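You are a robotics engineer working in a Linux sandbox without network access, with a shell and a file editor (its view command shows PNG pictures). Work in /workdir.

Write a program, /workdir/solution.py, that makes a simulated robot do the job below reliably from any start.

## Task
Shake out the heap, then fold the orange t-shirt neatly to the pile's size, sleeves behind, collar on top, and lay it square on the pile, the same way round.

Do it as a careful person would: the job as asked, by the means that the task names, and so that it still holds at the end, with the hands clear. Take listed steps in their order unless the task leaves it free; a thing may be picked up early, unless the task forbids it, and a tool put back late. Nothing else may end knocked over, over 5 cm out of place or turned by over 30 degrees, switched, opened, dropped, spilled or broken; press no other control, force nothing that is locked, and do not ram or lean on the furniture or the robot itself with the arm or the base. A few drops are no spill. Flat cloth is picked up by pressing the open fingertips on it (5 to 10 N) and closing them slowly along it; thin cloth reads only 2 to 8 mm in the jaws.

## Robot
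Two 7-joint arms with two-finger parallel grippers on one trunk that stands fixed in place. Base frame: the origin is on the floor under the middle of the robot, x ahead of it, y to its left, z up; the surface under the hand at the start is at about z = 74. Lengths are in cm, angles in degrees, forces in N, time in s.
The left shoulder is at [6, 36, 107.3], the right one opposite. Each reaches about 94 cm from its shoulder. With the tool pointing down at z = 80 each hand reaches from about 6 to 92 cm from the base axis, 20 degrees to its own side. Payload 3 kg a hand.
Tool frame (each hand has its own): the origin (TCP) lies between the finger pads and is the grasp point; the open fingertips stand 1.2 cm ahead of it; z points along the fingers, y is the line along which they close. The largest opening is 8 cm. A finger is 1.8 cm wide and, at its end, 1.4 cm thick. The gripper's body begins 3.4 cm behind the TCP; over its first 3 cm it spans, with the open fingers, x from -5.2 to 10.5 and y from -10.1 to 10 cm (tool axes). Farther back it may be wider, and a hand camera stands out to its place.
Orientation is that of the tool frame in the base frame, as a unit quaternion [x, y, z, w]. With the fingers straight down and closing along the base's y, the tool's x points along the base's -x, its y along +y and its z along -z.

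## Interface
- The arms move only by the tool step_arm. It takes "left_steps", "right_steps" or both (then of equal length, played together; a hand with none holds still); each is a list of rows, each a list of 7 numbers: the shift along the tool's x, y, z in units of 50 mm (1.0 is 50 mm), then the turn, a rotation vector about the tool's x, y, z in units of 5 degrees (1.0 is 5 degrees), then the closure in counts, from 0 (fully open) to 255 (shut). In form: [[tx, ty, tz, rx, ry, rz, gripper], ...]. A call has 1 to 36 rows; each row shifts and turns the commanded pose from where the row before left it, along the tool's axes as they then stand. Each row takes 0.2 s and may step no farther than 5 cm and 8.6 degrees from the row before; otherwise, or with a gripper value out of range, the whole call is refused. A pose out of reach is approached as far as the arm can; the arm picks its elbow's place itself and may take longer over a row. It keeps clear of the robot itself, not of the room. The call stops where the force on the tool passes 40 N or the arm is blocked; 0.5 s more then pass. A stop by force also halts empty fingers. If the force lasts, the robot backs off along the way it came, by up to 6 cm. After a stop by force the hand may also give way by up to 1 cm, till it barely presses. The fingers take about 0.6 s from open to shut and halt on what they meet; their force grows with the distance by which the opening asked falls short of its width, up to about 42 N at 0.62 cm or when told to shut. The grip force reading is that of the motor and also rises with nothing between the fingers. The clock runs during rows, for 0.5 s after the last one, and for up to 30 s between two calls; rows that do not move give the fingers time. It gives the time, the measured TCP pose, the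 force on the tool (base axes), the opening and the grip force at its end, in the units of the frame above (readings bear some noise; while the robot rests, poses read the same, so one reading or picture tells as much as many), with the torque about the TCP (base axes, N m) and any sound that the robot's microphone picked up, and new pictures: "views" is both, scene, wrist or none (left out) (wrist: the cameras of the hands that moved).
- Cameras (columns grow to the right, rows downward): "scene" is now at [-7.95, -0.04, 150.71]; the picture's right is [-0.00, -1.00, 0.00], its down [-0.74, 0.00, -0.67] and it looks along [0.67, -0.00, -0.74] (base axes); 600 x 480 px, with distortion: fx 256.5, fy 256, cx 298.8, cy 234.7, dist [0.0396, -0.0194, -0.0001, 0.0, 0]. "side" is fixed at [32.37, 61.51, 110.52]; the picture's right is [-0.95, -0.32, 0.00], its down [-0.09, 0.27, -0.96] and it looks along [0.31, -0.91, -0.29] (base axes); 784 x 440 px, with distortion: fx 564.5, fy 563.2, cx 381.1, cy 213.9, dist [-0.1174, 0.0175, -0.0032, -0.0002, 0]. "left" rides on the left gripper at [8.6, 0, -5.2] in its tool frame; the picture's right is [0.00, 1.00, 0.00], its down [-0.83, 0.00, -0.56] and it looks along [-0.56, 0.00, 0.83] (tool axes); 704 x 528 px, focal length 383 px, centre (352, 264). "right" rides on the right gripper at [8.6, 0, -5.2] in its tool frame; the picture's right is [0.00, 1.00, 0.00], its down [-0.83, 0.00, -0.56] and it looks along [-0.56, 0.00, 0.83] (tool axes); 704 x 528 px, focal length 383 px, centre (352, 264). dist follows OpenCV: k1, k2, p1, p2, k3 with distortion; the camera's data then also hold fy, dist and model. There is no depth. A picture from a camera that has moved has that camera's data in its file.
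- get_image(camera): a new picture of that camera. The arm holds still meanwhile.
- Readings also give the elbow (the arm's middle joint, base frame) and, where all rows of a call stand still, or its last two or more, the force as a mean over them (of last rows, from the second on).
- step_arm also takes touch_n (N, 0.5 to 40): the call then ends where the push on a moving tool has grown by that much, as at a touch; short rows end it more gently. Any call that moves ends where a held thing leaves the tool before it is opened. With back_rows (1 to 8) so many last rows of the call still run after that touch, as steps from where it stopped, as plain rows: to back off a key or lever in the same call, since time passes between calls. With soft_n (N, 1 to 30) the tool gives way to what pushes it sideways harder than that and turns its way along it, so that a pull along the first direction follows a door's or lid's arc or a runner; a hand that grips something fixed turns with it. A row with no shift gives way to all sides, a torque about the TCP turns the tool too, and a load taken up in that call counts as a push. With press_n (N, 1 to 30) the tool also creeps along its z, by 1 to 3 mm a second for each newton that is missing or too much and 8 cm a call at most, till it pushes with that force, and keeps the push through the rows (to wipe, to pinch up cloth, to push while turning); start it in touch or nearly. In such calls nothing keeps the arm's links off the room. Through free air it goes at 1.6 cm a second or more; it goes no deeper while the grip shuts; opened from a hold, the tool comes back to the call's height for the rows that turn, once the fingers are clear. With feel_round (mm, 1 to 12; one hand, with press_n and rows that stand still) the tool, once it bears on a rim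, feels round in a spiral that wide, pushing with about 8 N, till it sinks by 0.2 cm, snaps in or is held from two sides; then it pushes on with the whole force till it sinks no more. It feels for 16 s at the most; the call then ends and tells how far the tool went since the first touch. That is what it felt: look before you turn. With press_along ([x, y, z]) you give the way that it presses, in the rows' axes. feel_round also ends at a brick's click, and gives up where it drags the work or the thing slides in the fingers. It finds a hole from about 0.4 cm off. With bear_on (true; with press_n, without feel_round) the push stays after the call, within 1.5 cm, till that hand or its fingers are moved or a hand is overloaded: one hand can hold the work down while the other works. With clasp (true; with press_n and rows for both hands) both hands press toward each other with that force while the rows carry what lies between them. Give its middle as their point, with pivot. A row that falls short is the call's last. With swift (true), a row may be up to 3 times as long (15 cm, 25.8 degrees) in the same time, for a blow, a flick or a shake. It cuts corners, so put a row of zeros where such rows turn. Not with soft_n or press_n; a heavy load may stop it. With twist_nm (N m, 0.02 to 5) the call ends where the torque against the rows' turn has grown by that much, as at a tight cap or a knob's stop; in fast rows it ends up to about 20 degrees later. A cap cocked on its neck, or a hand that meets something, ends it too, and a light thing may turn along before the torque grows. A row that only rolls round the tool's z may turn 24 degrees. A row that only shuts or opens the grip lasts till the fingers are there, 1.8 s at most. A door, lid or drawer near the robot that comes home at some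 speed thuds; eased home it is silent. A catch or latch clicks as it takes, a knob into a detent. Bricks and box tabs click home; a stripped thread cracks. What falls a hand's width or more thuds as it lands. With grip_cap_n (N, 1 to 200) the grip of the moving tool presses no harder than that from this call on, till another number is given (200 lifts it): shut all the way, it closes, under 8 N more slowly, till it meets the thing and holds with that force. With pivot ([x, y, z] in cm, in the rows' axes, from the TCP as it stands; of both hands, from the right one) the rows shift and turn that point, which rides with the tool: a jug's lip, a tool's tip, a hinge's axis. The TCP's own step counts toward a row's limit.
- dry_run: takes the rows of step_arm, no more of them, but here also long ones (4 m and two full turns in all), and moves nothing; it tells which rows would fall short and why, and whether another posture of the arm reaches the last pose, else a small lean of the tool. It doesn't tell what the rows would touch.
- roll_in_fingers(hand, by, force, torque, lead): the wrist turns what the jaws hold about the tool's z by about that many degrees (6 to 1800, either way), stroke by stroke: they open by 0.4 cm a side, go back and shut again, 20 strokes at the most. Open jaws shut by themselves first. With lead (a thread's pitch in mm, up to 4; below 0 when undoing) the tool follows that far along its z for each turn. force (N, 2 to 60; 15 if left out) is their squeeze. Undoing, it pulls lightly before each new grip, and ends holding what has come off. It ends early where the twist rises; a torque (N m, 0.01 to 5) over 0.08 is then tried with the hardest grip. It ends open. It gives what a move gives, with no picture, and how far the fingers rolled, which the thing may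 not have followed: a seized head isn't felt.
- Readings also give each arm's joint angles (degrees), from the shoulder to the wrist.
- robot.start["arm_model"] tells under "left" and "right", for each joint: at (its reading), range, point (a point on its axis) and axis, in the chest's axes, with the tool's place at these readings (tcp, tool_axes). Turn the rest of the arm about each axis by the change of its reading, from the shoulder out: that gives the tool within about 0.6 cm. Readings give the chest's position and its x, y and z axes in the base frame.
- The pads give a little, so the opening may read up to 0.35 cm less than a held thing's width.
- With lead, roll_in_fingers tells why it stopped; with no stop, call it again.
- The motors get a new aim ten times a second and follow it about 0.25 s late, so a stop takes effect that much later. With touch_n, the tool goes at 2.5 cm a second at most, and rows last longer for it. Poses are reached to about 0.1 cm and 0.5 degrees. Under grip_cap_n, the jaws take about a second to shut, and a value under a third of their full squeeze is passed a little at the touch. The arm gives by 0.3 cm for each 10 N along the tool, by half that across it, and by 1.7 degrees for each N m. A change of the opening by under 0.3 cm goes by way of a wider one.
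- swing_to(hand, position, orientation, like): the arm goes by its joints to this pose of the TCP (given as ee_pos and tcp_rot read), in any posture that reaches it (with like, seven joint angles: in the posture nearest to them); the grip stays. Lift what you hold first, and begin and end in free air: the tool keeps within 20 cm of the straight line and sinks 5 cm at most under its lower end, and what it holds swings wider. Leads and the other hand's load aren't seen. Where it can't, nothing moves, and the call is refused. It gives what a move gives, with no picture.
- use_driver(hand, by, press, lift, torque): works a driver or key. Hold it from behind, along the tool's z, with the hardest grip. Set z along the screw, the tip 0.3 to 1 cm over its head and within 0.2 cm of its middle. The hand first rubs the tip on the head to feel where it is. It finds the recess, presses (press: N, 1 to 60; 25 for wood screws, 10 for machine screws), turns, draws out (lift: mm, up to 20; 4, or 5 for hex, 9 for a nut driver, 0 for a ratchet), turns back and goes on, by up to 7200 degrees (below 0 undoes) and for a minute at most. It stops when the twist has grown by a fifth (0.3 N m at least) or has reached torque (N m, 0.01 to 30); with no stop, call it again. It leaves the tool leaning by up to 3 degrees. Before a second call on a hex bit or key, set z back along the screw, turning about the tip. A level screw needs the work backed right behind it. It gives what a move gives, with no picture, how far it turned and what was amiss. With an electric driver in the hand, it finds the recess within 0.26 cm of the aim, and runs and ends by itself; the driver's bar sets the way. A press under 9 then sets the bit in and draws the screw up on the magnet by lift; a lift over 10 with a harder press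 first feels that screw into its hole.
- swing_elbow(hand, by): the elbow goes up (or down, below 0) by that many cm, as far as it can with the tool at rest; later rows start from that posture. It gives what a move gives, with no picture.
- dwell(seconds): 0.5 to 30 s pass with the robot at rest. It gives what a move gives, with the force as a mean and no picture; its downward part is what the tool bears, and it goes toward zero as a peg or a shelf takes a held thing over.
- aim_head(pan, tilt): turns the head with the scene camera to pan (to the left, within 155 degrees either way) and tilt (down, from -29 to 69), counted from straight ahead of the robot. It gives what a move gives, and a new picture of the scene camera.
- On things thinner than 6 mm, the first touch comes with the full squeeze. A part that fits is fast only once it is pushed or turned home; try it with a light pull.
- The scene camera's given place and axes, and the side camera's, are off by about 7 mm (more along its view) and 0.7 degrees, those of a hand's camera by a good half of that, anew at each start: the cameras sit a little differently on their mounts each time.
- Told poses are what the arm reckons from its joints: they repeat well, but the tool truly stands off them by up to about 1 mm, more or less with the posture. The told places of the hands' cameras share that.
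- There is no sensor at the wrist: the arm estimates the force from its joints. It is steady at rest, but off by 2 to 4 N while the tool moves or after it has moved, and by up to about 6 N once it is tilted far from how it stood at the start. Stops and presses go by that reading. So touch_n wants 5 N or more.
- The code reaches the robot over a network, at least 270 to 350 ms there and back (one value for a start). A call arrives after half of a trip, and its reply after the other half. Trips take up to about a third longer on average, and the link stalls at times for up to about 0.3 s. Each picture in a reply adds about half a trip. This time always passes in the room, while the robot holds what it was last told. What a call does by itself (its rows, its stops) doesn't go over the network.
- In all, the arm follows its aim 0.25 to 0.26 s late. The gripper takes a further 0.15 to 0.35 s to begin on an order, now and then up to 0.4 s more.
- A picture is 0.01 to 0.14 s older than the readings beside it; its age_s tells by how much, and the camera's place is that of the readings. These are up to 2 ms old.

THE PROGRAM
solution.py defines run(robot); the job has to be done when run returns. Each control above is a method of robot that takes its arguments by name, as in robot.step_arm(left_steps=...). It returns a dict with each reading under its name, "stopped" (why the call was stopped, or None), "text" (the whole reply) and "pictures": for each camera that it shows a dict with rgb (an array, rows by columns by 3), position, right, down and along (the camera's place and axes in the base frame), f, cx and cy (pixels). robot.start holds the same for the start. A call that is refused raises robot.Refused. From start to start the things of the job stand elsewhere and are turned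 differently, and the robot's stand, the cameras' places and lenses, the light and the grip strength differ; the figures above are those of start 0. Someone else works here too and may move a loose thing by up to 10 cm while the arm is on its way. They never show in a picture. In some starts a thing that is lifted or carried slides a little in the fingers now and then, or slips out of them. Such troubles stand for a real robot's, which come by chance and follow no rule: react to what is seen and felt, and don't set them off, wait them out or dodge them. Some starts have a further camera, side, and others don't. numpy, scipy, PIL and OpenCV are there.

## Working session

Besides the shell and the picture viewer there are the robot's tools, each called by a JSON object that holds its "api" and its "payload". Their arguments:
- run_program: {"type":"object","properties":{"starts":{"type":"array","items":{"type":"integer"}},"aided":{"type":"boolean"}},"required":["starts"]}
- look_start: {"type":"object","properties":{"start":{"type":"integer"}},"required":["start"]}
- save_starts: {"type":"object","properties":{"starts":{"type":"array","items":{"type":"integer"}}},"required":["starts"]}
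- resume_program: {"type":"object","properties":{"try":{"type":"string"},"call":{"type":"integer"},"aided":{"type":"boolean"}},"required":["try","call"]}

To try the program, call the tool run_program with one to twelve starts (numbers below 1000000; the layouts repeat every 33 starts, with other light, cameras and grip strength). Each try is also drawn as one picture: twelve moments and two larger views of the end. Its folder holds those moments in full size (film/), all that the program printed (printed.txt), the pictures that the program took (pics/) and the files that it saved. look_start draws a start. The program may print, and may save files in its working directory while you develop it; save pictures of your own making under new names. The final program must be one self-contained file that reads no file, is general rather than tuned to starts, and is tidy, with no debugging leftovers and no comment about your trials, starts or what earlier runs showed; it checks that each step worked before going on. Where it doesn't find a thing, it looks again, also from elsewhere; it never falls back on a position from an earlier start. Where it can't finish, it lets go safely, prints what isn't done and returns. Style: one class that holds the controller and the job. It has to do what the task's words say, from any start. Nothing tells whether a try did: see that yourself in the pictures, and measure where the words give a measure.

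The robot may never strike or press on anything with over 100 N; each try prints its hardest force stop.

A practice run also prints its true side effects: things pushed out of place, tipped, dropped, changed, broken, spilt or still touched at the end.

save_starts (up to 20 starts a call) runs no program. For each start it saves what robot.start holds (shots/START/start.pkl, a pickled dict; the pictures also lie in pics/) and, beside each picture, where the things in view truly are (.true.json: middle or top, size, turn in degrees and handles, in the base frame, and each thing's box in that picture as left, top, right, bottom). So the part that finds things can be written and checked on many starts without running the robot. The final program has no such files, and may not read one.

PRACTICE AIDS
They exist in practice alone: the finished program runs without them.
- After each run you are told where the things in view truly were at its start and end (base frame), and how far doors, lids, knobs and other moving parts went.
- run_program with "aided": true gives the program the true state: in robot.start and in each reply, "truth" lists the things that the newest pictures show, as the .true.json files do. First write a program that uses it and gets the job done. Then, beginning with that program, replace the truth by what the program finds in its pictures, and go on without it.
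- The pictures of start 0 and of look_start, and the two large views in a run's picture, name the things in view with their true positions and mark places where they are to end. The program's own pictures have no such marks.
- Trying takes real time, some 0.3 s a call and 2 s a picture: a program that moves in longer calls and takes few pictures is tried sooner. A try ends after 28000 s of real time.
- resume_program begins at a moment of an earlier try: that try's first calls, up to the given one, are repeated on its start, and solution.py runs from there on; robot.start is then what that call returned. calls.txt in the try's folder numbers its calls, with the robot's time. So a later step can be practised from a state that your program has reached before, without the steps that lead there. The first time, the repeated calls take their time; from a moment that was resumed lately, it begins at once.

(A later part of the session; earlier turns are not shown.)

View /workdir/tmp/m.png

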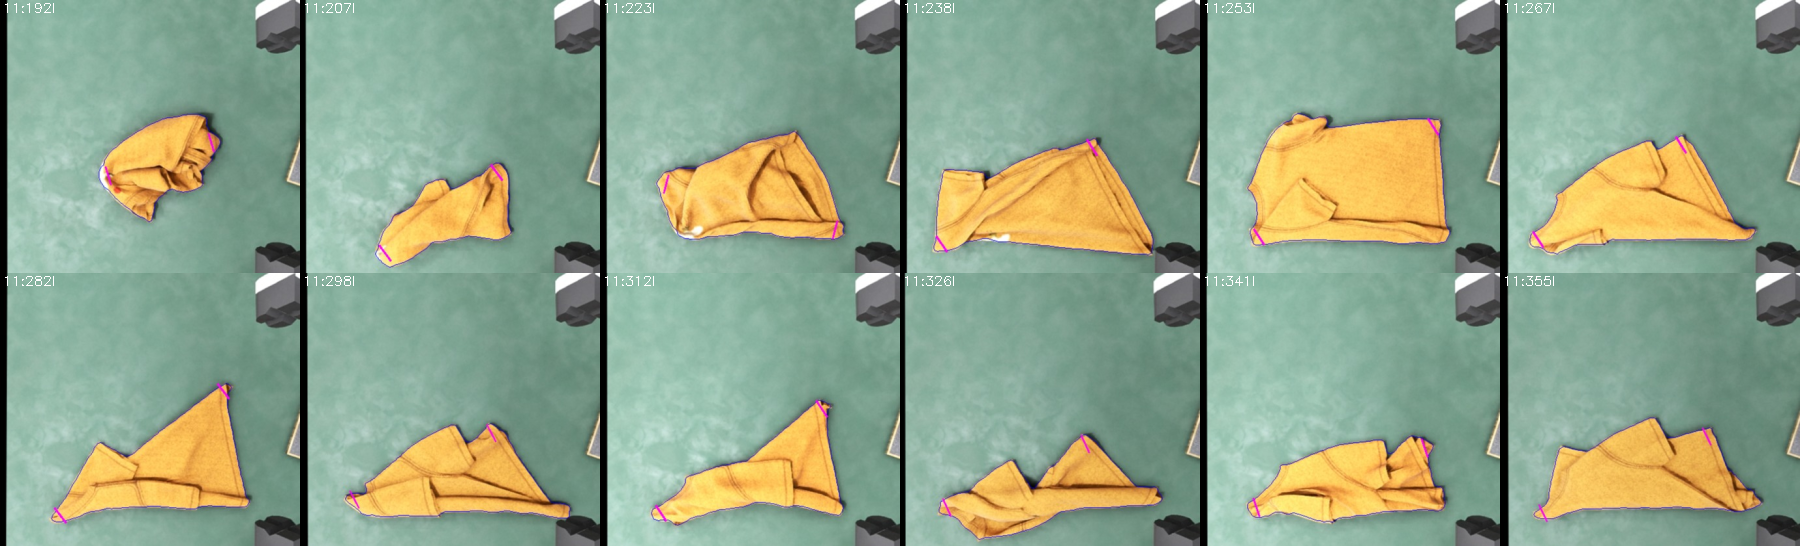

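```bash
cd /workdir; cp dev/main.py solution.py; sed -n 1,330p dev/main.py
```

```text
"""Shake out a heaped t-shirt, fold it to the size of the pile and lay it on the pile.

Lengths are in cm and angles in degrees, in the robot's base frame.
"""
from contextlib import suppress
from itertools import combinations, permutations, product
from types import SimpleNamespace

import cv2
import numpy as np
from scipy import ndimage as ndi
from scipy.spatial.transform import Rotation as Rot

HANDS = ("left", "right")
SHOULDER = {"left": np.array([6.0, 36.0, 107.3]), "right": np.array([6.0, -36.0, 107.3])}
VIEW_YAW = {"left": -90.0, "right": 160.0}
FINGERTIP = 1.2        # fingertips ahead of the TCP
EMPTY_GAP = 0.08       # shut fingers that read less hold nothing
TABLE_Z = 74.0
GRIPPER_BODY = [(x, side * y, -3.4) for x, y in ((-2, 10), (2, 10), (10.5, 2)) for side in (-1, 1)]
CAMERA_PITCH = 34.0    # between a hand's camera and its fingers
SCALE = 7              # pixels per cm in a top view
MAP_CORNER = np.array([125.0, 100.0])
MAP_SIZE = (110, 200)
PARTS = {"at": slice(0, 2), "z": 2, "yaw": 3, "lean": slice(4, 6), "opening": 6}
STEP = 0.5             # between the points of an outline


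def unit(v):
    return v / np.maximum(np.linalg.norm(v, axis=-1, keepdims=True), 1e-9)


def left_of(v):
    return np.stack([-v[..., 1], v[..., 0]], -1)


def heading(v):
    return float(np.degrees(np.arctan2(v[1], v[0])))


def direction(angle):
    return np.array([np.cos(np.radians(angle)), np.sin(np.radians(angle))])


def nearest_turn(angle, near, period=180.0):
    """The angle, changed by whole periods, that lies nearest to `near`."""
    return near + (angle - near + period / 2) % period - period / 2


def tangents(outline):
    return unit(np.roll(outline, -3, 0) - np.roll(outline, 3, 0))


def to_cm(pixels):
    return MAP_CORNER - np.asarray(pixels, float)[..., ::-1] / SCALE


def to_pixels(points):
    return (MAP_CORNER - np.asarray(points, float))[..., ::-1] * SCALE


def sample(image, points):
    """A top view's values at points of the table."""
    pixels = to_pixels(points)
    return ndi.map_coordinates(image, [pixels[..., 1], pixels[..., 0]], order=1)


def colours_at(picture, points):
    """What a picture shows at a grid of points in the base frame; black outside of it."""
    ray = points - np.asarray(picture["position"])
    depth = np.maximum(ray @ np.asarray(picture["along"]), 1e-3)
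    x, y = ray @ np.asarray(picture["right"]) / depth, ray @ np.asarray(picture["down"]) / depth
    if picture.get("dist") is not None:
        k1, k2, p1, p2, k3 = picture["dist"]
        r = np.minimum(x * x + y * y, 3.0)
        gain = 1 + k1 * r + k2 * r ** 2 + k3 * r ** 3
        x, y = (x * gain + 2 * p1 * x * y + p2 * (r + 2 * x * x),
                y * gain + 2 * p2 * x * y + p1 * (r + 2 * y * y))
    column = np.clip(picture["f"] * x + picture["cx"], -9, 9999)
    row = np.clip((picture.get("fy") or picture["f"]) * y + picture["cy"], -9, 9999)
    return cv2.remap(np.asarray(picture["rgb"], np.uint8), column.astype(np.float32),
                     row.astype(np.float32), cv2.INTER_LINEAR)


def top_view(picture, z):
    """A picture as a map of the level plane at height z."""
    rows, columns = np.indices((MAP_SIZE[0] * SCALE, MAP_SIZE[1] * SCALE))
    plane = to_cm(np.stack([columns, rows], -1))
    return colours_at(picture, np.dstack([plane, np.full(rows.shape, z)]))


def disc(radius):
    size = 2 * round(radius * SCALE) + 1
    return cv2.getStructuringElement(cv2.MORPH_ELLIPSE, (size, size))


def cloth_masks(image):
    """Where a top view shows orange cloth, print included, and where it is as pale as the print."""
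    red, green, blue = cv2.split(cv2.GaussianBlur(image.astype(np.float32), (0, 0), 0.8) + 3)
    orange = ((red > 0.98 * green) & (red > 1.65 * blue) & (red > 35)).astype(np.uint8)
    orange = cv2.morphologyEx(orange, cv2.MORPH_OPEN, disc(0.45))
    if not orange.any():
        return orange, orange
    near = cv2.dilate(orange, disc(2.5))
    pale = near & (red > 0.8 * np.median(red[orange > 0])) & (blue > 0.55 * red)
    warmer_than_table = red > 1.13 * np.median((red / green)[near > orange]) * green
    printed = cv2.morphologyEx(pale & warmer_than_table, cv2.MORPH_OPEN, disc(0.3))
    return cv2.morphologyEx(orange | printed, cv2.MORPH_CLOSE, disc(0.6)), pale


def patches(mask, least_area):
    """The separate patches of a top view's mask, with their holes filled, largest first."""
    found = []
    for contour in cv2.findContours(mask, cv2.RETR_EXTERNAL, cv2.CHAIN_APPROX_NONE)[0]:
        area = cv2.contourArea(contour) / SCALE ** 2
        if area < least_area:
            continue
        filled = cv2.drawContours(np.zeros_like(mask), [contour], 0, 1, -1)
        line = ndi.gaussian_filter1d(to_cm(contour[:, 0]), 1.5, axis=0, mode="wrap")
        if cv2.contourArea(line.astype(np.float32), True) < 0:
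            line = line[::-1]
        line = np.vstack([line, line[:1]])
        run = np.r_[0, np.cumsum(np.linalg.norm(np.diff(line, axis=0), axis=1))]
        even = np.arange(0, run[-1], STEP)
        outline = np.stack([np.interp(even, run, line[:, k]) for k in (0, 1)], 1)
        centre = to_cm(np.argwhere(filled).mean(0)[::-1])
        found.append(SimpleNamespace(mask=filled, outline=outline, area=area, centre=centre))
    return sorted(found, key=lambda patch: -patch.area)


def table_bounds(image):
    """The lowest and the highest x and y of the green table top in the middle of a top view."""
    tint = np.log(cv2.GaussianBlur(image.astype(np.float32), (0, 0), 4) + 3)
    tint = tint[..., 1] - tint[..., 0]
    rows, columns = np.array(tint.shape) // 3
    green = tint > np.median(tint[rows:-rows // 2, columns:-columns]) - 0.11
    top = patches(cv2.morphologyEx(green.astype(np.uint8), cv2.MORPH_OPEN, disc(2.0)), 0)[0]
    return np.percentile(top.outline, [3, 97], axis=0)


def cloth_around(patch, points, radius):
    """The share of cloth in a circle around each point, and the way in which most of it lies."""
    span = np.linspace(-radius, radius, 25)
    around = np.stack(np.meshgrid(span, span), -1).reshape(-1, 2)
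    around = around[np.linalg.norm(around, axis=1) <= radius]
    inside = sample(patch.mask.astype(np.float32), points[..., None, :] + around)
    return inside.mean(-1), unit(inside @ around)


def corners(patch):
    """The tips of an outline, with their way inward and the share of cloth around them."""
    share, inward = cloth_around(patch, patch.outline, 3)
    share = ndi.gaussian_filter1d(share, 1.0, mode="wrap")
    tips = np.flatnonzero((share == ndi.minimum_filter1d(share, 11, mode="wrap")) & (share < 0.44))
    return [SimpleNamespace(index=i, at=patch.outline[i], inward=inward[i], share=share[i]) for i in tips]


def stitching(patch, image):
    """How clearly a dark line of stitches runs inside each point of an outline."""
    shade = ndi.gaussian_filter(np.log(image[..., :2].sum(-1, dtype=np.float32) + 10), 0.6)
    line = ndi.gaussian_filter1d(patch.outline, 1.0, axis=0, mode="wrap")
    inward = left_of(tangents(line))
    depths = np.arange(0.5, 2.95, 0.1)
    band = sample(shade, line[:, None] + depths[:, None] * inward[:, None])
    band = ndi.uniform_filter1d(band, 7, axis=0, mode="wrap")
    dip = np.minimum(band[:, :-10], band[:, 10:]) - band[:, 5:-5]
    return np.clip(dip.max(1) / 0.05, 0, 1)


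def stitched_edges(patch, shortest, longest):
    """The straight pieces of an outline from corner to corner, the most like a hem first."""
    stitched, edges = stitching(patch, patch.image), []
    for first, last in permutations(corners(patch), 2):
        piece = np.arange(first.index, first.index + (last.index - first.index) % len(stitched))
        chord = np.linalg.norm(last.at - first.at)
        if max(shortest, 0.9 * len(piece) * STEP) < chord < longest:
            bulge = (patch.outline.take(piece, 0, mode="wrap") - first.at) @ left_of(last.at - first.at) / chord
            score = (stitched.take(piece, mode="wrap").mean() - 5 * max(first.share + last.share - 0.74, 0)
                     - 0.2 * max(np.ptp(bulge) - 2, 0))
            edges.append(SimpleNamespace(ends=(first, last), length=chord, score=score))
    return sorted(edges, key=lambda edge: -edge.score)


def frame_of(patch, near):
    """The rectangle around a patch; its axis is the side's direction nearest to `near`.

    Its notch is the depth of the hollow, such as a collar makes, in the side that the axis points at.
    """
    quarter_turns = (tangents(patch.outline) @ (1, 1j)) ** 4
    axis = direction(nearest_turn(np.angle(quarter_turns.sum(), deg=True) / 4, near, 90))
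    axes = np.array([axis, left_of(axis)])
    low, high = np.percentile(patch.outline @ axes.T, [1, 99], axis=0)
    length, width = high - low
    along, across = (patch.outline @ axes.T - (low + high) / 2).T
    return SimpleNamespace(centre=(low + high) / 2 @ axes, axis=axis, length=length, width=width, area=patch.area,
                           fill=patch.area / length / width, notch=length / 2 - along[np.abs(across) < 1].max())


def overlap(one, other):
    return np.count_nonzero(one & other) / np.count_nonzero(one | other)


def collar_of(shirt, along):
    """The middle of the hollow at that end of an outline where `along` is greatest."""
    hull, top = cv2.convexHull(shirt.outline.astype(np.float32)), shirt.outline[along > along.max() - 3.5]
    depths = np.array([cv2.pointPolygonTest(hull, point.tolist(), True) for point in top])
    return np.average(top, axis=0, weights=depths ** 4 + 1e-3)


def measure_flat(shirt, hem):
    """An open shirt's outline along and across its middle line, and its worst flaw in cm; or None."""
    edge = hem[1].at - hem[0].at
    along = (shirt.outline - hem[0].at) @ left_of(unit(edge))
    if along.max() < 1.18 * np.linalg.norm(edge):
        return None
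    sides = shirt.outline[np.abs(along - 9) < 2]
    waist = (sides[(sides @ edge).argmin()] + sides[(sides @ edge).argmax()]) / 2
    axis = unit(collar_of(shirt, along) - waist)
    axes = np.array([axis, -left_of(axis)])
    along, across = ((shirt.outline - waist) @ axes.T).T
    width = 2 * np.median(np.abs(across[np.abs(along) < 3]))
    hem_at = np.percentile(along, 8)
    along, origin = along - hem_at, waist + hem_at * axis
    body = (np.abs(across) < 0.36 * width) | (along < 0.6 * width)
    expected = origin + np.vstack([np.c_[along, -across][body], (0, width / 2), (0, -width / 2)]) @ axes
    flaw = np.linalg.norm(expected[:, None] - shirt.outline, axis=2).min(1).max()
    return SimpleNamespace(origin=origin, axes=axes, along=along, across=across, length=along.max(), collar=0,
                           hem_width=width, flaw=max(flaw, 1.37 * width - along.max()), face_up=shirt.face_up)


def find_hem(shirt, folded_width):
    """The hem's two corners, and the shirt's measures if it lies open; None for what is missing."""
    edges = stitched_edges(shirt, 1.4 * folded_width, 2.05 * folded_width)
    flats = [(edge.ends, flat) for edge in edges if (flat := measure_flat(shirt, edge.ends)) and flat.flaw < 5.5]
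    if flats:
        return min(flats, key=lambda found: found[1].flaw)
    hems = [edge.ends for edge in edges if edge.score > 0.68 and edge.length > 1.47 * folded_width]
    return (hems[0] if hems else None), None


def rated_corners(shirt, folded_width, let_go_at):
    """The corners, rated by how like a stitched corner, best a cuff's, they look or looked before."""
    tips, stitched = corners(shirt), stitching(shirt, shirt.image)
    cuffs = stitched_edges(shirt, 0.3 * folded_width, 0.6 * folded_width)
    for tip in tips:
        earlier = [cuff for at, cuff in let_go_at if np.linalg.norm(tip.at - at) < 7]
        tip.seam = max(stitched.take(tip.index + way * np.arange(4, 24), mode="wrap").mean() for way in (1, -1))
        tip.cuff = max([0, *earlier, *(edge.score for edge in cuffs for end in edge.ends if end.index == tip.index)])
        tip.was_held = bool(earlier)
        bluntness = 4 * max(tip.share, 0.36) + 8 * max(cloth_around(shirt, tip.at, 8)[0], 0.3)
        tip.rating = 0.7 * (tip.cuff + max(tip.seam, 0.8 * tip.was_held)) - bluntness
    return tips


def measure_strip(shirt):
    """A shirt's outline along and across its folded near edge, counted from its right end."""
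    normal = left_of(tangents(shirt.outline))
    near_edge = shirt.outline[(normal[:, 0] > 0.9) & (shirt.outline[:, 0] < shirt.centre[0])]
    origin, axis = line_through(near_edge if len(near_edge) > 5 else shirt.outline, (0, 1))
    axes = np.array([axis, -left_of(axis)])
    along, across = ((shirt.outline - origin) @ axes.T).T
    end = np.percentile(along, 6)
    along = along - end
    return SimpleNamespace(origin=origin + end * axis, axes=axes, along=along, across=across, length=along.max(),
                           collar=(collar_of(shirt, along) - origin) @ axes[1], face_up=shirt.face_up,
                           hem_width=across[np.abs(along - 2.5) < 1].max(initial=0),
                           waist_width=across[along < 14].max(), frame=frame_of(shirt, heading(axis)))


def line_through(points, near):
    """A point and the direction, on the side of `near`, of the line that most points lie on."""
    fit = cv2.fitLine(points.astype(np.float32), cv2.DIST_L1, 0, 0.01, 0.01).ravel().astype(float)
    return fit[2:], fit[:2] * np.sign(fit[:2] @ near)


def orientation(yaw, lean):
    """The fingers point down, are turned by yaw and then swing out along the vector `lean`."""
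    return (Rot.from_rotvec([lean[1], -lean[0], 0], degrees=True)
            * Rot.from_euler("yz", [180, yaw], degrees=True))


def lowest_height(yaw, lean):
    """How low the TCP may go before the gripper's body meets the table."""
    return TABLE_Z + 0.5 - orientation(yaw, lean).apply(GRIPPER_BODY)[:, 2].min()


def easy_yaw(hand, at):
    """The yaw in the middle of a wrist's range."""
    return heading(at - SHOULDER[hand][:2]) + (-45 if hand == "left" else 45)


def in_reach(hand, at, z, lean):
    fingers = orientation(0, lean).apply([0, 0, 1])
    flange = np.r_[at, z] - 20.7 * fingers - SHOULDER[hand]
    return 25 < np.hypot(flange @ fingers, np.linalg.norm(np.cross(flange, fingers)) - 8.8) < 69.5


def spot(hand, at, z, lean=(0, 0), **more):
    """A waypoint, with as much further lean from or to the shoulder as the arm needs."""
    outward = unit(at - SHOULDER[hand][:2])
    leans = [lean + outward * angle for angle in sorted(range(-40, 56, 2), key=abs)]
    lean = next((each for each in leans if in_reach(hand, at, z, each)), leans[-1])
    return dict(at=at, z=z, lean=lean, **more)


def grip_at(hand, at, yaw, slack=0):
    """A waypoint that sets both fingertips on a point of the table, or None if out of reach."""
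    for turn in sorted(range(-slack, slack + 1, 15), key=abs):
        for angle in (8, 0, 16, -8, 24, -16, 32, -21):
            lean = angle * direction(yaw + turn + 180)
            if abs(yaw + turn - easy_yaw(hand, at)) < 150 and in_reach(hand, at, TABLE_Z + 1, lean):
                return dict(at=at, yaw=yaw + turn, lean=lean)
    return None


def grips_at(points, closing=None, slack=0):
    """Shares two points out between the hands so that the arms keep apart, or gives None.

    The fingers close across the line between the points, or along the `closing` direction.
    """
    best, best_room = None, 8.0
    for order in permutations((0, 1)):
        line = nearest_turn(heading(points[order[0]] - points[order[1]]), 90, 360)
        grips, arms = {}, []
        for hand, k, yaw in zip(HANDS, order, (line - 180, line)):
            if closing is not None:
                yaw = nearest_turn(heading(closing) + 90, yaw - 5 * np.sign(SHOULDER[hand][1]))
            grips[hand] = grip_at(hand, points[k], yaw, slack)
            arms.append(np.linspace(SHOULDER[hand][:2], points[k]))
        room = np.linalg.norm(arms[0][:, None] - arms[1], axis=2).min()
```

```bash
cd /workdir; sed -n 330,640p dev/main.py
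```

```text
        room = np.linalg.norm(arms[0][:, None] - arms[1], axis=2).min()
        if all(grips.values()) and room > best_room:
            best, best_room = grips, room
    return best


def hem_grips(hem):
    edge = unit(hem[1].at - hem[0].at)
    points = [end.at + 0.8 * left_of(edge) + inset * edge for end, inset in zip(hem, (2, -2))]
    return grips_at(points, left_of(edge), 90)


def corner_pairs(tips):
    """Grips for pairs of corners that are far apart and were not both just held, the best first."""
    pairs = [(one.rating + other.rating + 0.015 * gap, (one, other)) for one, other in combinations(tips, 2)
             if (gap := np.linalg.norm(one.at - other.at)) > 25 and not (one.was_held and other.was_held)]
    return [grips for _, pair in sorted(pairs, key=lambda rated: -rated[0])
            if (grips := grips_at([tip.at + 2 * tip.inward for tip in pair], slack=90))]


def row_between(start, end):
    before, after = orientation(start[3], start[4:6]), orientation(end[3], end[4:6])
    shift = before.inv().apply(end[:3] - start[:3]) / 5
    turn = (before.inv() * after).as_rotvec(degrees=True) / 5
    return [*np.round(np.r_[shift, turn], 6).tolist(), round(255 * (1 - float(end[6]) / 8))]


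class ShirtFolder:
    """Drives both arms through the job. A step that fails raises RuntimeError."""

    def __init__(self, robot):
        self.robot = robot
        self.readings = robot.start
        self.opening = dict.fromkeys(HANDS, 8.0)
        self.camera_error = dict.fromkeys(HANDS, np.zeros(2))
        self.table = self.pile = self.pile_z = self.near_x = None

    @property
    def work_y(self):
        """The middle of the free part of the table, to the left of the pile."""
        return min(max(self.pile.centre[1] + 45, 6), self.table[1, 1] - 29)

    @property
    def fold_width(self):
        """Between the side folds; less than the pile's width, since the folded shirt spreads."""
        return self.pile.width - 0.5

    # Moving

    def pose(self, hand):
        """x, y, z, yaw, the lean's x and y, and the opening."""
        tool = Rot.from_quat(self.readings[hand + "_tcp_rot"])
        fingers = tool.apply([0, 0, 1])
        lean = unit(fingers[:2]) * np.degrees(np.arctan2(np.hypot(*fingers[:2]), -fingers[2]))
        yaw = -(orientation(0, lean).inv() * tool).as_rotvec(degrees=True)[2]
        place = np.array(self.readings[hand + "_ee_pos"])
        return np.r_[place, nearest_turn(yaw, easy_yaw(hand, place[:2]), 360), lean, self.opening[hand]]

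    def move(self, *legs, pace=4.5, **options):
        """Goes through legs {hand: waypoint}. What a waypoint doesn't name stays as it is."""
        tracks = {hand: [self.pose(hand)] for leg in legs for hand in leg}
        for leg in legs:
            goals, count = {hand: track[-1].copy() for hand, track in tracks.items()}, 1
            for hand, waypoint in leg.items():
                for name in PARTS.keys() & waypoint.keys():
                    goals[hand][PARTS[name]] = waypoint[name]
                goals[hand][:3] += waypoint.get("by", 0)
                goals[hand][2] = max(goals[hand][2], lowest_height(goals[hand][3], goals[hand][4:6]))
                change = goals[hand] - tracks[hand][-1]
                needed = max(np.linalg.norm(change[:3]) / pace, np.linalg.norm(change[3:6]) / 7.4)
                count = max(count, waypoint.get("rows", 1), int(np.ceil(needed)))
            for hand, track in tracks.items():
                steps = np.linspace(track[-1], goals[hand], count + 1)[1:]
                if "rows" not in leg.get(hand, {}):
                    steps[:, 6] = goals[hand][6]
                track.extend(steps)
        rows = {hand: list(map(row_between, track, track[1:])) for hand, track in tracks.items()}
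        for first in range(0, max(map(len, rows.values())), 36):
            self.readings = self.robot.step_arm(
                **{hand + "_steps": rows[hand][first:first + 36] for hand in rows}, **options)
            aims = {hand: track[:first + 37][-1] for hand, track in tracks.items()}
            self.opening.update({hand: aim[6] for hand, aim in aims.items()})
            stopped = self.readings["stopped"]
            if stopped and "touch_n" in options and "left the tool" not in stopped:
                return
            if stopped:
                raise RuntimeError(stopped)
            miss = max(np.linalg.norm(self.pose(hand)[:3] - aim[:3]) for hand, aim in aims.items())
            if miss > 3 and "press_n" not in options:
                raise RuntimeError("a hand did not get to its place")

    def swing(self, hand, at, z, yaw, lean):
        """Goes through free air into the posture that keeps the elbow upright."""
        if np.abs(self.pose(hand)[:6] - np.r_[at, z, yaw, lean]).max() < 1:
            return
        mirror, bearing = -np.sign(SHOULDER[hand][1]), heading(at - SHOULDER[hand][:2])
        upright = np.array([mirror * bearing, 10, 0, 120, 0, 55, mirror * (bearing - yaw)])
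        try:
            self.readings = self.robot.swing_to(
                hand=hand, position=np.r_[at, z].tolist(), like=upright.tolist(),
                orientation=orientation(yaw, lean).as_quat().tolist())
        except self.robot.Refused:
            self.move({hand: dict(at=at, z=z, yaw=yaw, lean=lean)})
        if self.readings["stopped"]:
            raise RuntimeError(self.readings["stopped"])

    def park(self, hand):
        y = self.work_y + 42 if hand == "left" else max(self.pile.centre[1] - 5, self.table[0, 1] + 24)
        self.swing(hand, (50, y), TABLE_Z + 28, easy_yaw(hand, (50, y)), (0, 0))

    def touch(self, grips, width, clear):
        """Sets the fingertips, `width` apart, down at {hand: waypoint}, feeling from `clear` over the table."""
        if not grips or not all(grips.values()):
            raise RuntimeError("the cloth lies out of reach")
        for hand in set(HANDS) - set(grips):
            self.park(hand)
        self.move({hand: dict(grip, z=TABLE_Z + clear + 7, opening=width) for hand, grip in grips.items()},
                  {hand: dict(z=TABLE_Z + clear) for hand in grips})
        self.move({hand: dict(z=TABLE_Z + 0.6) for hand in grips}, pace=0.36, touch_n=5.5)

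    def pinch(self, grips, width=4.0, clear=4.5, full=EMPTY_GAP):
        """Pinches the cloth up. A hand that holds less than `full` bites again, wider."""
        self.touch(grips, width, clear)
        self.close(grips)
        for wider in (1.5, 2.5):
            if thin := [hand for hand in grips if self.readings[hand + "_finger_gap"] < full]:
                with suppress(RuntimeError):
                    self.move({hand: dict(opening=min(width + wider, 8), rows=4) for hand in thin})
                self.close(thin)
        self.check_hold(grips)

    def close(self, hands):
        """Presses the fingertips on the cloth and closes them along it, till they squeeze."""
        for _ in range(3):
            with suppress(RuntimeError):
                self.move({hand: dict(by=(0, 0, -0.02), rows=3) for hand in hands},
                          {hand: dict(by=(0, 0, -0.06), opening=0, rows=2) for hand in hands}, press_n=7)
                break
        self.move({hand: dict(by=(0, 0, 0.2), rows=2) for hand in hands},
                  {hand: dict(rows=2) for hand in hands})
        stalled = [hand for hand in hands if self.readings[hand + "_gripper_force"] < 17]
        if stalled:
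            self.move({hand: dict(opening=self.readings[hand + "_finger_gap"] + 0.1) for hand in stalled},
                      {hand: dict(opening=0) for hand in stalled}, {hand: dict(rows=2) for hand in stalled})

    def holds(self, hand):
        return self.readings[hand + "_finger_gap"] > EMPTY_GAP and self.readings[hand + "_gripper_force"] > 5

    def check_hold(self, hands):
        if not all(map(self.holds, hands)):
            raise RuntimeError("the cloth is not in the fingers")

    def let_go(self, hands, away=(0, 0)):
        """Opens the fingers, strokes the pinched edge flat along `away` and rises."""
        stroke, rise, aside = {}, {}, {}
        for hand in hands:
            pose = self.pose(hand)
            end = pose[:2] + np.multiply(away, 4.5)
            stroke[hand], rise[hand] = (spot(hand, end, pose[2] + up, pose[4:6], rows=4) for up in (0.3, 7))
            apart = 10 * np.sign(SHOULDER[hand][1]) * (len(hands) - 1)
            aside[hand] = spot(hand, np.array([min(pose[0] + 10, 70), pose[1] + apart]),
                               max(pose[2] + 7, TABLE_Z + 18))
        self.move({hand: dict(opening=2.0) for hand in hands}, {hand: dict(rows=2) for hand in hands},
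                  stroke, rise, aside)

    def shake(self, hands):
        stroke = np.array([-7, 0, -7])
        strokes = [{hand: dict(by=way * stroke) for hand in hands} for way in (1, 0, -1, 0)]
        self.move(*strokes * 2, pace=12, swift=True)
        self.check_hold(hands)

    def span(self):
        return float(np.linalg.norm(self.pose("left")[:2] - self.pose("right")[:2]))

    def abreast(self, middle, z, span, lean=(0, 0), share=1.0):
        """A leg that carries the hands, `span` apart, that share of the way to side by side."""
        poses = [self.pose(hand) for hand in HANDS]
        line = nearest_turn(heading(poses[0] - poses[1]), 90, 360)
        turn = share * (90 - line)
        middle = np.multiply(share, middle) + (1 - share) * (poses[0] + poses[1])[:2] / 2
        return {hand: spot(hand, middle + side * span * direction(line + turn), z, lean, yaw=pose[3] + turn)
                for hand, pose, side in zip(HANDS, poses, (0.5, -0.5))}

    def lift(self, drop):
        """Raises what both hands hold till it hangs free, `drop` long, before the robot."""
        self.move({hand: dict(by=(0, 0, 6)) for hand in HANDS},
                  *[self.abreast((58, self.work_y), TABLE_Z + (drop + 9) * share ** 0.5, self.span(), share=share)
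                    for share in (0.25, 0.5, 0.75, 1)])
        self.check_hold(HANDS)

    def lay_down(self, drop, span, slant=0):
        """Draws what hangs from both hands out towards the robot. Gives the places where they let go.

        The fingers lean forward, which keeps the wrists away from the shelf over the table's back.
        """
        y = self.work_y - slant
        sideways = abs(y) + SHOULDER["left"][1] - span / 2
        far = min(self.near_x + 42, SHOULDER["left"][0] + np.sqrt(88 ** 2 - sideways ** 2))
        self.move(self.abreast((far, y), TABLE_Z + drop + 2, span, (20, 0)),
                  self.abreast((far - 8, y), TABLE_Z + drop - 4, span, (16, 0)),
                  self.abreast((self.near_x, self.work_y), TABLE_Z + 2.6, span, (16, 0)))
        self.check_hold(HANDS)
        places = {hand: self.pose(hand)[:2] for hand in HANDS}
        self.let_go(HANDS, (-1, 0))
        return places

    # Looking

    def picture_from(self, hand, at, turn=0):
        """A picture from a hand's camera, looking straight down on a point."""
        yaw = VIEW_YAW[hand] + turn
        side = direction(yaw + 180)
        self.park("right" if hand == "left" else "left")
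        if self.opening[hand] < 8:
            self.move({hand: dict(opening=8.0)})
        self.swing(hand, at - 4.2 * side, TABLE_Z + 44, yaw, CAMERA_PITCH * side)
        picture = self.robot.get_image(camera=hand)["pictures"][hand]
        return {**picture, "position": picture["position"] - np.r_[self.camera_error[hand], 0]}

    def cloth_in(self, picture, z, without_pile=False):
        """The patches of cloth that a picture shows on the table."""
        image = top_view(picture, z)
        cloth, pale = cloth_masks(image)
        allowed = cv2.rectangle(np.zeros_like(cloth), *to_pixels(self.table).astype(int).tolist(), 1, -1)
        if without_pile:
            box = cv2.boxPoints((self.pile.centre, (self.pile.length + 5, self.pile.width + 5),
                                 heading(self.pile.axis)))
            eye = picture["position"]
            top = eye[:2] + (box - eye[:2]) * (eye[2] - z) / (eye[2] - self.pile_z)
            cv2.fillConvexPoly(allowed, cv2.convexHull(to_pixels([*box, *top]).astype(np.int32)), 0)
        found = patches(cloth & allowed, 60)
        for patch in found:
            patch.image = image
            patch.face_up = np.count_nonzero(pale & cv2.erode(patch.mask, disc(2))) > 6 * SCALE ** 2
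        return found

    def patch_at(self, picture, at, z):
        found = self.cloth_in(picture, z)
        if not found:
            raise RuntimeError("no cloth is in view")
        return min(found, key=lambda patch: np.linalg.norm(patch.centre - at))

    def calibrate(self, hand, over, cloth, turn):
        """Finds a camera's mounting error: it turns with the camera, while the cloth stays."""
        turned, plain = (self.patch_at(self.picture_from(hand, over, angle), cloth,
                                       TABLE_Z).centre for angle in (turn, 0))
        rotation = np.array([direction(turn), direction(turn + 90)]).T
        error = np.linalg.solve(np.eye(2) - rotation, plain - turned)
        if np.linalg.norm(error) < 2:
            self.camera_error[hand] = self.camera_error[hand] + error

    def survey(self):
        """Finds the table, the heap and the pile, and calibrates the hands' cameras on them."""
        picture = self.robot.get_image(camera="scene")["pictures"]["scene"]
        for pan in (0, -20, 20, 0):
            self.table = table_bounds(top_view(picture, TABLE_Z))
            found = [frame_of(patch, 0) for patch in self.cloth_in(picture, TABLE_Z + 3)[:2]]
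            if len(found) == 2:
                break
            self.move({hand: spot(hand, SHOULDER[hand][:2] + (40, 0), TABLE_Z + 45) for hand in HANDS})
            picture = self.robot.aim_head(pan=pan, tilt=48)["pictures"]["scene"]
        else:
            raise RuntimeError("the heap and the pile are not in view")
        heap, self.pile = sorted(found, key=lambda frame: frame.fill)
        self.near_x = max(self.table[0, 0] + 8, 40)
        self.calibrate("right", self.pile.centre, self.pile.centre, -60)
        self.feel_pile()
        self.calibrate("left", np.array([56, max(heap.centre[1], 5)]), heap.centre, -90)

    def feel_pile(self):
        """Feels the pile's height, and then measures the pile at that height."""
        touched = self.pile.centre
        self.move({"right": dict(at=touched, z=TABLE_Z + 10, lean=(0, 0), opening=3.0)})
        self.move({"right": dict(z=TABLE_Z + 2)}, pace=0.25, touch_n=6)
        self.pile_z = self.pose("right")[2] - FINGERTIP
        self.move({"right": dict(by=(0, 0, 4))})
        self.find_pile()
        if np.linalg.norm(self.pile.centre - touched) > 6:
            raise RuntimeError("the pile is not where the fingers felt for it")

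    def view_pile(self, z):
        return self.patch_at(self.picture_from("right", self.pile.centre), self.pile.centre, z)

    def find_pile(self):
        """Measures the pile; its axis points towards the collar."""
        patch = self.view_pile(self.pile_z - 1.5)
        frames = [frame_of(patch, near) for near in (0, 90, 180, 270)]
        if frames[0].fill < 0.85:
            raise RuntimeError("the pile's outline is not clear")
        self.pile = max((frame for frame in frames if frame.length >= frame.width), key=lambda frame: frame.notch)

    def look(self):
        """The shirt on the table beside the pile, or None."""
        for shift in (-5, 15, -25):
            picture = self.picture_from("left", np.array([57, np.clip(self.work_y + shift, 5, 36)]))
            for shirt in self.cloth_in(picture, TABLE_Z + 0.5, without_pile=True):
                if shirt.area > 0.5 * self.pile.area:
                    return shirt
        return None

    # Shaking out

    def draw_out(self, hand):
        """Shakes the shirt out from one hand and draws it out on the table."""
        start = np.array([55, self.work_y - 22])
        end = start + (4, 46) if hand == "left" else np.array([50, 26])
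        self.move({hand: spot(hand, self.pose(hand)[:2], TABLE_Z + (26 if hand == "left" else 50))},
                  {hand: spot(hand, start + (0, 12), TABLE_Z + 56)})
        self.shake([hand])
        self.move({hand: spot(hand, start, TABLE_Z + 42, yaw=-25 if hand == "left" else 60)},
                  {hand: spot(hand, end, TABLE_Z + 4)})
```

```bash
cd /workdir; sed -n 640,930p dev/main.py
```

```text
                  {hand: spot(hand, end, TABLE_Z + 4)})
        self.let_go([hand])

    def lift_by_corner(self, tips):
        for hand, tip in product(HANDS, tips):
            yaw = nearest_turn(heading(tip.inward) + 90, easy_yaw(hand, tip.at))
            if grip := grip_at(hand, tip.at + 2 * tip.inward, yaw, 90):
                self.pinch({hand: grip}, clear=7)
                return self.draw_out(hand)
        raise RuntimeError("the shirt lies out of reach")

    def fetch(self):
        """Brings the shirt back from close by the pile, or else from its top."""
        beside = self.cloth_in(self.picture_from("right", self.pile.centre), TABLE_Z + 1, without_pile=True)
        for at in [patch.centre for patch in beside] + [self.pile.centre - 4 * self.pile.axis]:
            try:
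                self.pinch({"right": grip_at("right", at, 160, 60)}, width=6, clear=13)
                break
            except RuntimeError as setback:
                self.recover(setback)
        else:
            raise RuntimeError("the shirt is not to be found")
        self.draw_out("right")
        self.find_pile()

    def shake_out(self, grips, drop, slant=0):
        """Stretches and shakes the shirt between two corners, and draws it out on the table."""
        self.pinch(grips)
        self.lift(drop)
        middle, z = (58, self.work_y), TABLE_Z + drop + 9
        self.move(self.abreast(middle, z, 56), pace=1, touch_n=5)
        span = self.span() - 1.5
        self.move(self.abreast(middle, z, span))
        self.shake(HANDS)
        return self.lay_down(drop, span, slant)

    def shake_by_hem(self, grips):
        """Lays the shirt out from its hem, and combs the hem, which curls back, flat again."""
        self.shake_out(grips, 2.25 * self.pile.width)
        for hand, side in (("right", 0), ("right", -0.5), ("left", 0.5)):
            end = np.array([self.near_x - 5, self.work_y + side * self.pile.width])
            if comb := grip_at(hand, end, 0, 45):
                self.touch({hand: dict(comb, at=end + (10, 0))}, width=8, clear=3.5)
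                self.move({hand: dict(by=(0, 0, 0.5))}, {hand: comb},
                          {hand: spot(hand, end, TABLE_Z + 8, comb["lean"])}, pace=1.5)

    def spread(self):
        """Shakes the shirt out till it lies flat, hem towards the robot, and gives its measures."""
        let_go_at, seen, allowed_flaw = [], [], 2.0
        for _ in range(14):
            if not (shirt := self.look()):
                self.fetch()
                continue
            hem, flat = find_hem(shirt, self.pile.width)
            if flat and flat.axes[0, 0] > 0.95:
                if flat.flaw < allowed_flaw:
                    return flat
                allowed_flaw = min(allowed_flaw + 0.4, 3.2)
            tips, let_go_at = rated_corners(shirt, self.pile.width, let_go_at), []
            repeats = sum(overlap(shirt.mask, mask) > 0.82 for mask in seen)
            seen.append(shirt.mask)
            try:
                if hem and len(seen) > 1 and repeats < 3 and (grips := hem_grips(hem)):
                    self.shake_by_hem(grips)
                elif pairs := corner_pairs(tips)[repeats:]:
                    for hand, at in self.shake_out(pairs[0], 1.9 * self.pile.width, slant=7).items():
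                        held = min(tips, key=lambda tip: np.linalg.norm(tip.at - pairs[0][hand]["at"]))
                        let_go_at.append((at, held.cuff))
                else:
                    tips.sort(key=lambda tip: tip.share - 0.1 * tip.seam + 0.01 * tip.at[0])
                    self.lift_by_corner(tips[repeats:] + tips)
            except RuntimeError as setback:
                self.recover(setback)
        raise RuntimeError("the shirt would not come flat")

    # Folding

    def fold_first_side(self, shirt, shake):
        """Lifts the shirt by one fold line and lays it on its other face, so that this side falls on top."""
        side = shirt.collar + self.fold_width / 2 - 0.1
        shoulder = shirt.along[np.abs(shirt.across - side) < 0.6].max()
        hem, top = shirt.origin + np.array([(2.4, side), (shoulder - 2.4, side)]) @ shirt.axes
        line = heading(top - hem)
        self.pinch({"left": grip_at("left", top, line - 180, 30), "right": grip_at("right", hem, line, 30)},
                   full=0.245)
        drop = 1.85 * self.pile.width
        self.lift(drop - 4 + 4 * shake)
        if shake:
            self.shake(HANDS)
        self.lay_down(drop, self.span() + 0.5)

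    def fold_second_side(self, strip):
        """Takes the hem's corner and the cuff over in a flat arch, so that the collar is in the middle."""
        width = np.clip(2 * strip.collar, self.fold_width - 0.2, self.fold_width + 0.4)
        cuff = np.where(strip.along > strip.length / 2, strip.across, 0).argmax()
        points = np.array([(strip.along[cuff], strip.across[cuff] - 1.2), (1.7, strip.hem_width - 1)])
        way = -strip.axes[1]
        travel = dict(zip(HANDS, 2 * (points[:, 1] - width) - (2.7, 1.4)))
        self.pinch(grips_at(strip.origin + points @ strip.axes, way, 45))
        starts = {hand: self.pose(hand) for hand in HANDS}
        self.move(*[{hand: spot(hand, start[:2] + share * travel[hand] * way,
                                start[2] + 1.8 * share + np.sin(angle) * min(0.36 * travel[hand], 8),
                                start[4:6] - way * 24 * angle / np.pi) for hand, start in starts.items()}
                    for angle in np.linspace(0, np.pi, 9)[1:] for share in [(1 - np.cos(angle)) / 2]], pace=2.5)
        self.check_hold(HANDS)
        self.let_go(HANDS, way)

    def fold_in_half(self, strip):
        """Lays the hem on the shoulders. The hands are close together, so the wrists lean apart."""
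        way, away = strip.axes
        at = {"left": strip.origin + (1.2, strip.hem_width - 2.5) @ strip.axes,
              "right": strip.origin + (1.2, 2.5) @ strip.axes}
        yaw = {"left": heading(away) - 180, "right": heading(away)}
        apart = {"left": -12 * away, "right": 17 * away}
        self.pinch({hand: dict(at=at[hand], yaw=yaw[hand], lean=apart[hand] - 5 * way) for hand in HANDS})
        short_of_collar = np.clip(2 * self.pile.length - strip.length + 2.4, 2.9, 3.6)
        travel = strip.length - short_of_collar - 7
        pull = np.clip(at["right"][1] + travel - 25, 0, 15)
        end = travel - pull
        trail = {"left": 20 * way, "right": -8 * way}
        self.move(*[{hand: spot(hand, at[hand] + along * way, TABLE_Z + z, apart[hand] - share * trail[hand])
                     for hand in HANDS}
                    for along, z, share in ((0, 8, 0), (-pull, 14, 0), (end - 18, 16, 0.5), (end - 5, 10, 1),
                                            (end, 4.5, 1))], pace=2.5)
        self.check_hold(HANDS)
        self.let_go(HANDS, way)

    def misfit(self, strip, length, width):
        """By how much the shirt is off these sizes; no plain rectangle with both sides in is far off."""
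        errors = [strip.length - length, strip.hem_width - width, strip.waist_width - width]
        if width < self.fold_width + 2.2:
            errors += [strip.frame.width - width, 0 if strip.frame.fill > 0.88 else np.inf]
        return np.abs(errors).max()

    def look_at_fold(self):
        if not (shirt := self.look()):
            raise RuntimeError("the shirt is not in view")
        return measure_strip(shirt)

    def fold_to(self, step, strip, length):
        """Makes one fold and measures it. Tries again where the shirt has stayed as it was."""
        before = strip.length, strip.hem_width
        for _ in range(3):
            try:
                step(strip)
            except RuntimeError as setback:
                self.recover(setback)
            strip = self.look_at_fold()
            if self.misfit(strip, length, self.fold_width) < 2.2:
                return strip
            if self.misfit(strip, *before) > 2.2:
                break
        raise RuntimeError("a fold came out uneven")

    def fold(self, flat):
        """Folds both sides onto the back and then the hem up. Gives the frame of the packet."""
        strip, face_up = flat, flat.face_up
        width = (flat.hem_width + self.fold_width) / 2
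        for lifts in range(6):
            self.fold_first_side(strip, shake=lifts > 0)
            length, strip = strip.length, self.look_at_fold()
            face_up = strip.face_up or not face_up
            misfit, off_centre = self.misfit(strip, length, width), abs(strip.collar - self.fold_width / 2)
            if misfit < 2.2 and off_centre < 1.3 + 0.1 * lifts and not face_up:
                strip = self.fold_to(self.fold_second_side, strip, strip.length)
                return self.fold_to(self.fold_in_half, strip, self.pile.length).frame
            if max(misfit, off_centre) > 3.8:
                break
        raise RuntimeError("the first fold came out uneven")

    # Stacking

    def lay_on_pile(self, packet):
        """Hangs the packet from its fold and draws it over the pile, which turns it face up."""
        self.find_pile()
        way, top, drop = self.pile.axis, self.pile_z, packet.length - 4.5
        grip = packet.centre - (packet.length / 2 - 4.4) * packet.axis
        end = self.pile.centre - (packet.length / 2 - 7.6) * way
        yaw = nearest_turn(heading(packet.axis) - 90, 30)
        self.swing("right", grip, TABLE_Z + 18, yaw, (0, 0))
        self.pinch({"right": dict(at=grip, yaw=yaw, lean=(0, 0))}, width=8, clear=6, full=0.65)
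        self.move({"right": spot("right", grip, TABLE_Z + 12)},
                  {"right": spot("right", grip, top + drop + 3)}, pace=2.5)
        self.check_hold(["right"])
        yaw = nearest_turn(yaw + heading(-way) - heading(packet.axis), easy_yaw("right", end), 360)

        def over(ahead, height, lean=0):
            return {"right": spot("right", end + ahead * way, top + height, lean * way, yaw=yaw)}

        self.move(over(drop + 5, drop + 3), over(drop + 7, drop - 3.5), pace=3)
        self.check_hold(["right"])
        self.move(over(drop - 5, drop - 6), over(5, 6, 12), over(0, 4.2, 18), pace=2)
        self.move({"right": dict(opening=8.0)}, {"right": dict(rows=2)})
        self.move(over(-12, 3.6), over(-12, 15), pace=2)

    def rub_pile(self, start, width, push, **stroke):
        """Sets the fingertips, `width` apart, on the shirt on the pile and makes a stroke with a light push."""
        yaw = nearest_turn(heading(self.pile.axis), 30)
        if self.pose("right")[2] > self.pile_z + 12:
            self.swing("right", start, self.pile_z + 16, yaw, (0, 0))
        self.touch({"right": dict(at=start, yaw=yaw, lean=(0, 0))}, width, clear=self.pile_z + 7 - TABLE_Z)
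        with suppress(RuntimeError):
            self.move({"right": dict(stroke, by=(0, 0, -0.01), rows=6)}, {"right": dict(rows=2)},
                      pace=0.4, press_n=push)
        self.move({"right": dict(z=self.pile_z + 10)})

    def smooth(self):
        """Spreads the fingers on the shirt, which presses out the creases of the grip."""
        for along, width, push in ((5.5, 2.5, 3), (4, 4, 3), (-7.5, 5, 8)):
            self.rub_pile(self.pile.centre + along * self.pile.axis, width, push, opening=8.0)

    def square_up(self):
        """Checks the shirt on the pile, and slides it under the fingertips till no edge overhangs.

        Mapped at the shirt's height, the bare pile would look smaller than it is.
        """
        pile = self.pile
        axes, size = np.array([pile.axis, left_of(pile.axis)]), np.array([pile.length, pile.width])
        for allowed in (1.3, 1.4, 1.5, None):
            shirt = self.view_pile(self.pile_z + 1.5)
            low, high = np.percentile((shirt.outline - pile.centre) @ axes.T, [1, 99], axis=0)
            overhang = np.max(np.array([-low, high]) - size / 2)
            frame = frame_of(shirt, heading(pile.axis))
            if not shirt.face_up or shirt.area < 0.9 * pile.area or overhang > 3.2:
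                break
            if overhang < (allowed or 2.0) and np.abs((frame.length, frame.width) - size).max() < 2.0:
                return
            if allowed:
                slide = -(0.65 * (low + high) + 1.1 * unit(low + high)) @ axes
                self.rub_pile(pile.centre - slide, 8, 7, at=pile.centre)
        raise RuntimeError("the shirt does not lie square on the pile")

    # The job

    def recover(self, setback):
        """Puts down on the table whatever is still held, and takes the hands up."""
        print("Setback:", setback)
        holding = [hand for hand in HANDS
                   if self.opening[hand] == 0 and self.readings[hand + "_finger_gap"] > EMPTY_GAP]
        if holding:
            poses = {hand: self.pose(hand) for hand in holding}
            shift = (self.near_x + 10, self.work_y) - np.mean(list(poses.values()), axis=0)[:2]
            if max(pose[2] for pose in poses.values()) > TABLE_Z + 8:
                with suppress(RuntimeError, self.robot.Refused):
                    self.move(*[{hand: spot(hand, pose[:2] + shift, z or pose[2]) for hand, pose in poses.items()}
                                for z in (None, TABLE_Z + 8)])
        for hand in HANDS[::-1]:
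            with suppress(RuntimeError, self.robot.Refused):
                self.let_go([hand])

    def run(self):
        surveyed, undone = False, "the shirt is not shaken out, folded or on the pile"
        for _ in range(5):
            try:
                if not surveyed:
                    self.survey()
                    surveyed = True
                flat = self.spread()
                undone = "the shirt is not folded neatly, nor on the pile"
                packet = self.fold(flat)
                undone = "the folded shirt does not lie neatly on the pile"
                self.lay_on_pile(packet)
                self.smooth()
                self.square_up()
                return
            except (RuntimeError, self.robot.Refused) as setback:
                self.recover(setback)
        print("Not done:", undone)


def run(robot):
    ShirtFolder(robot).run()
```

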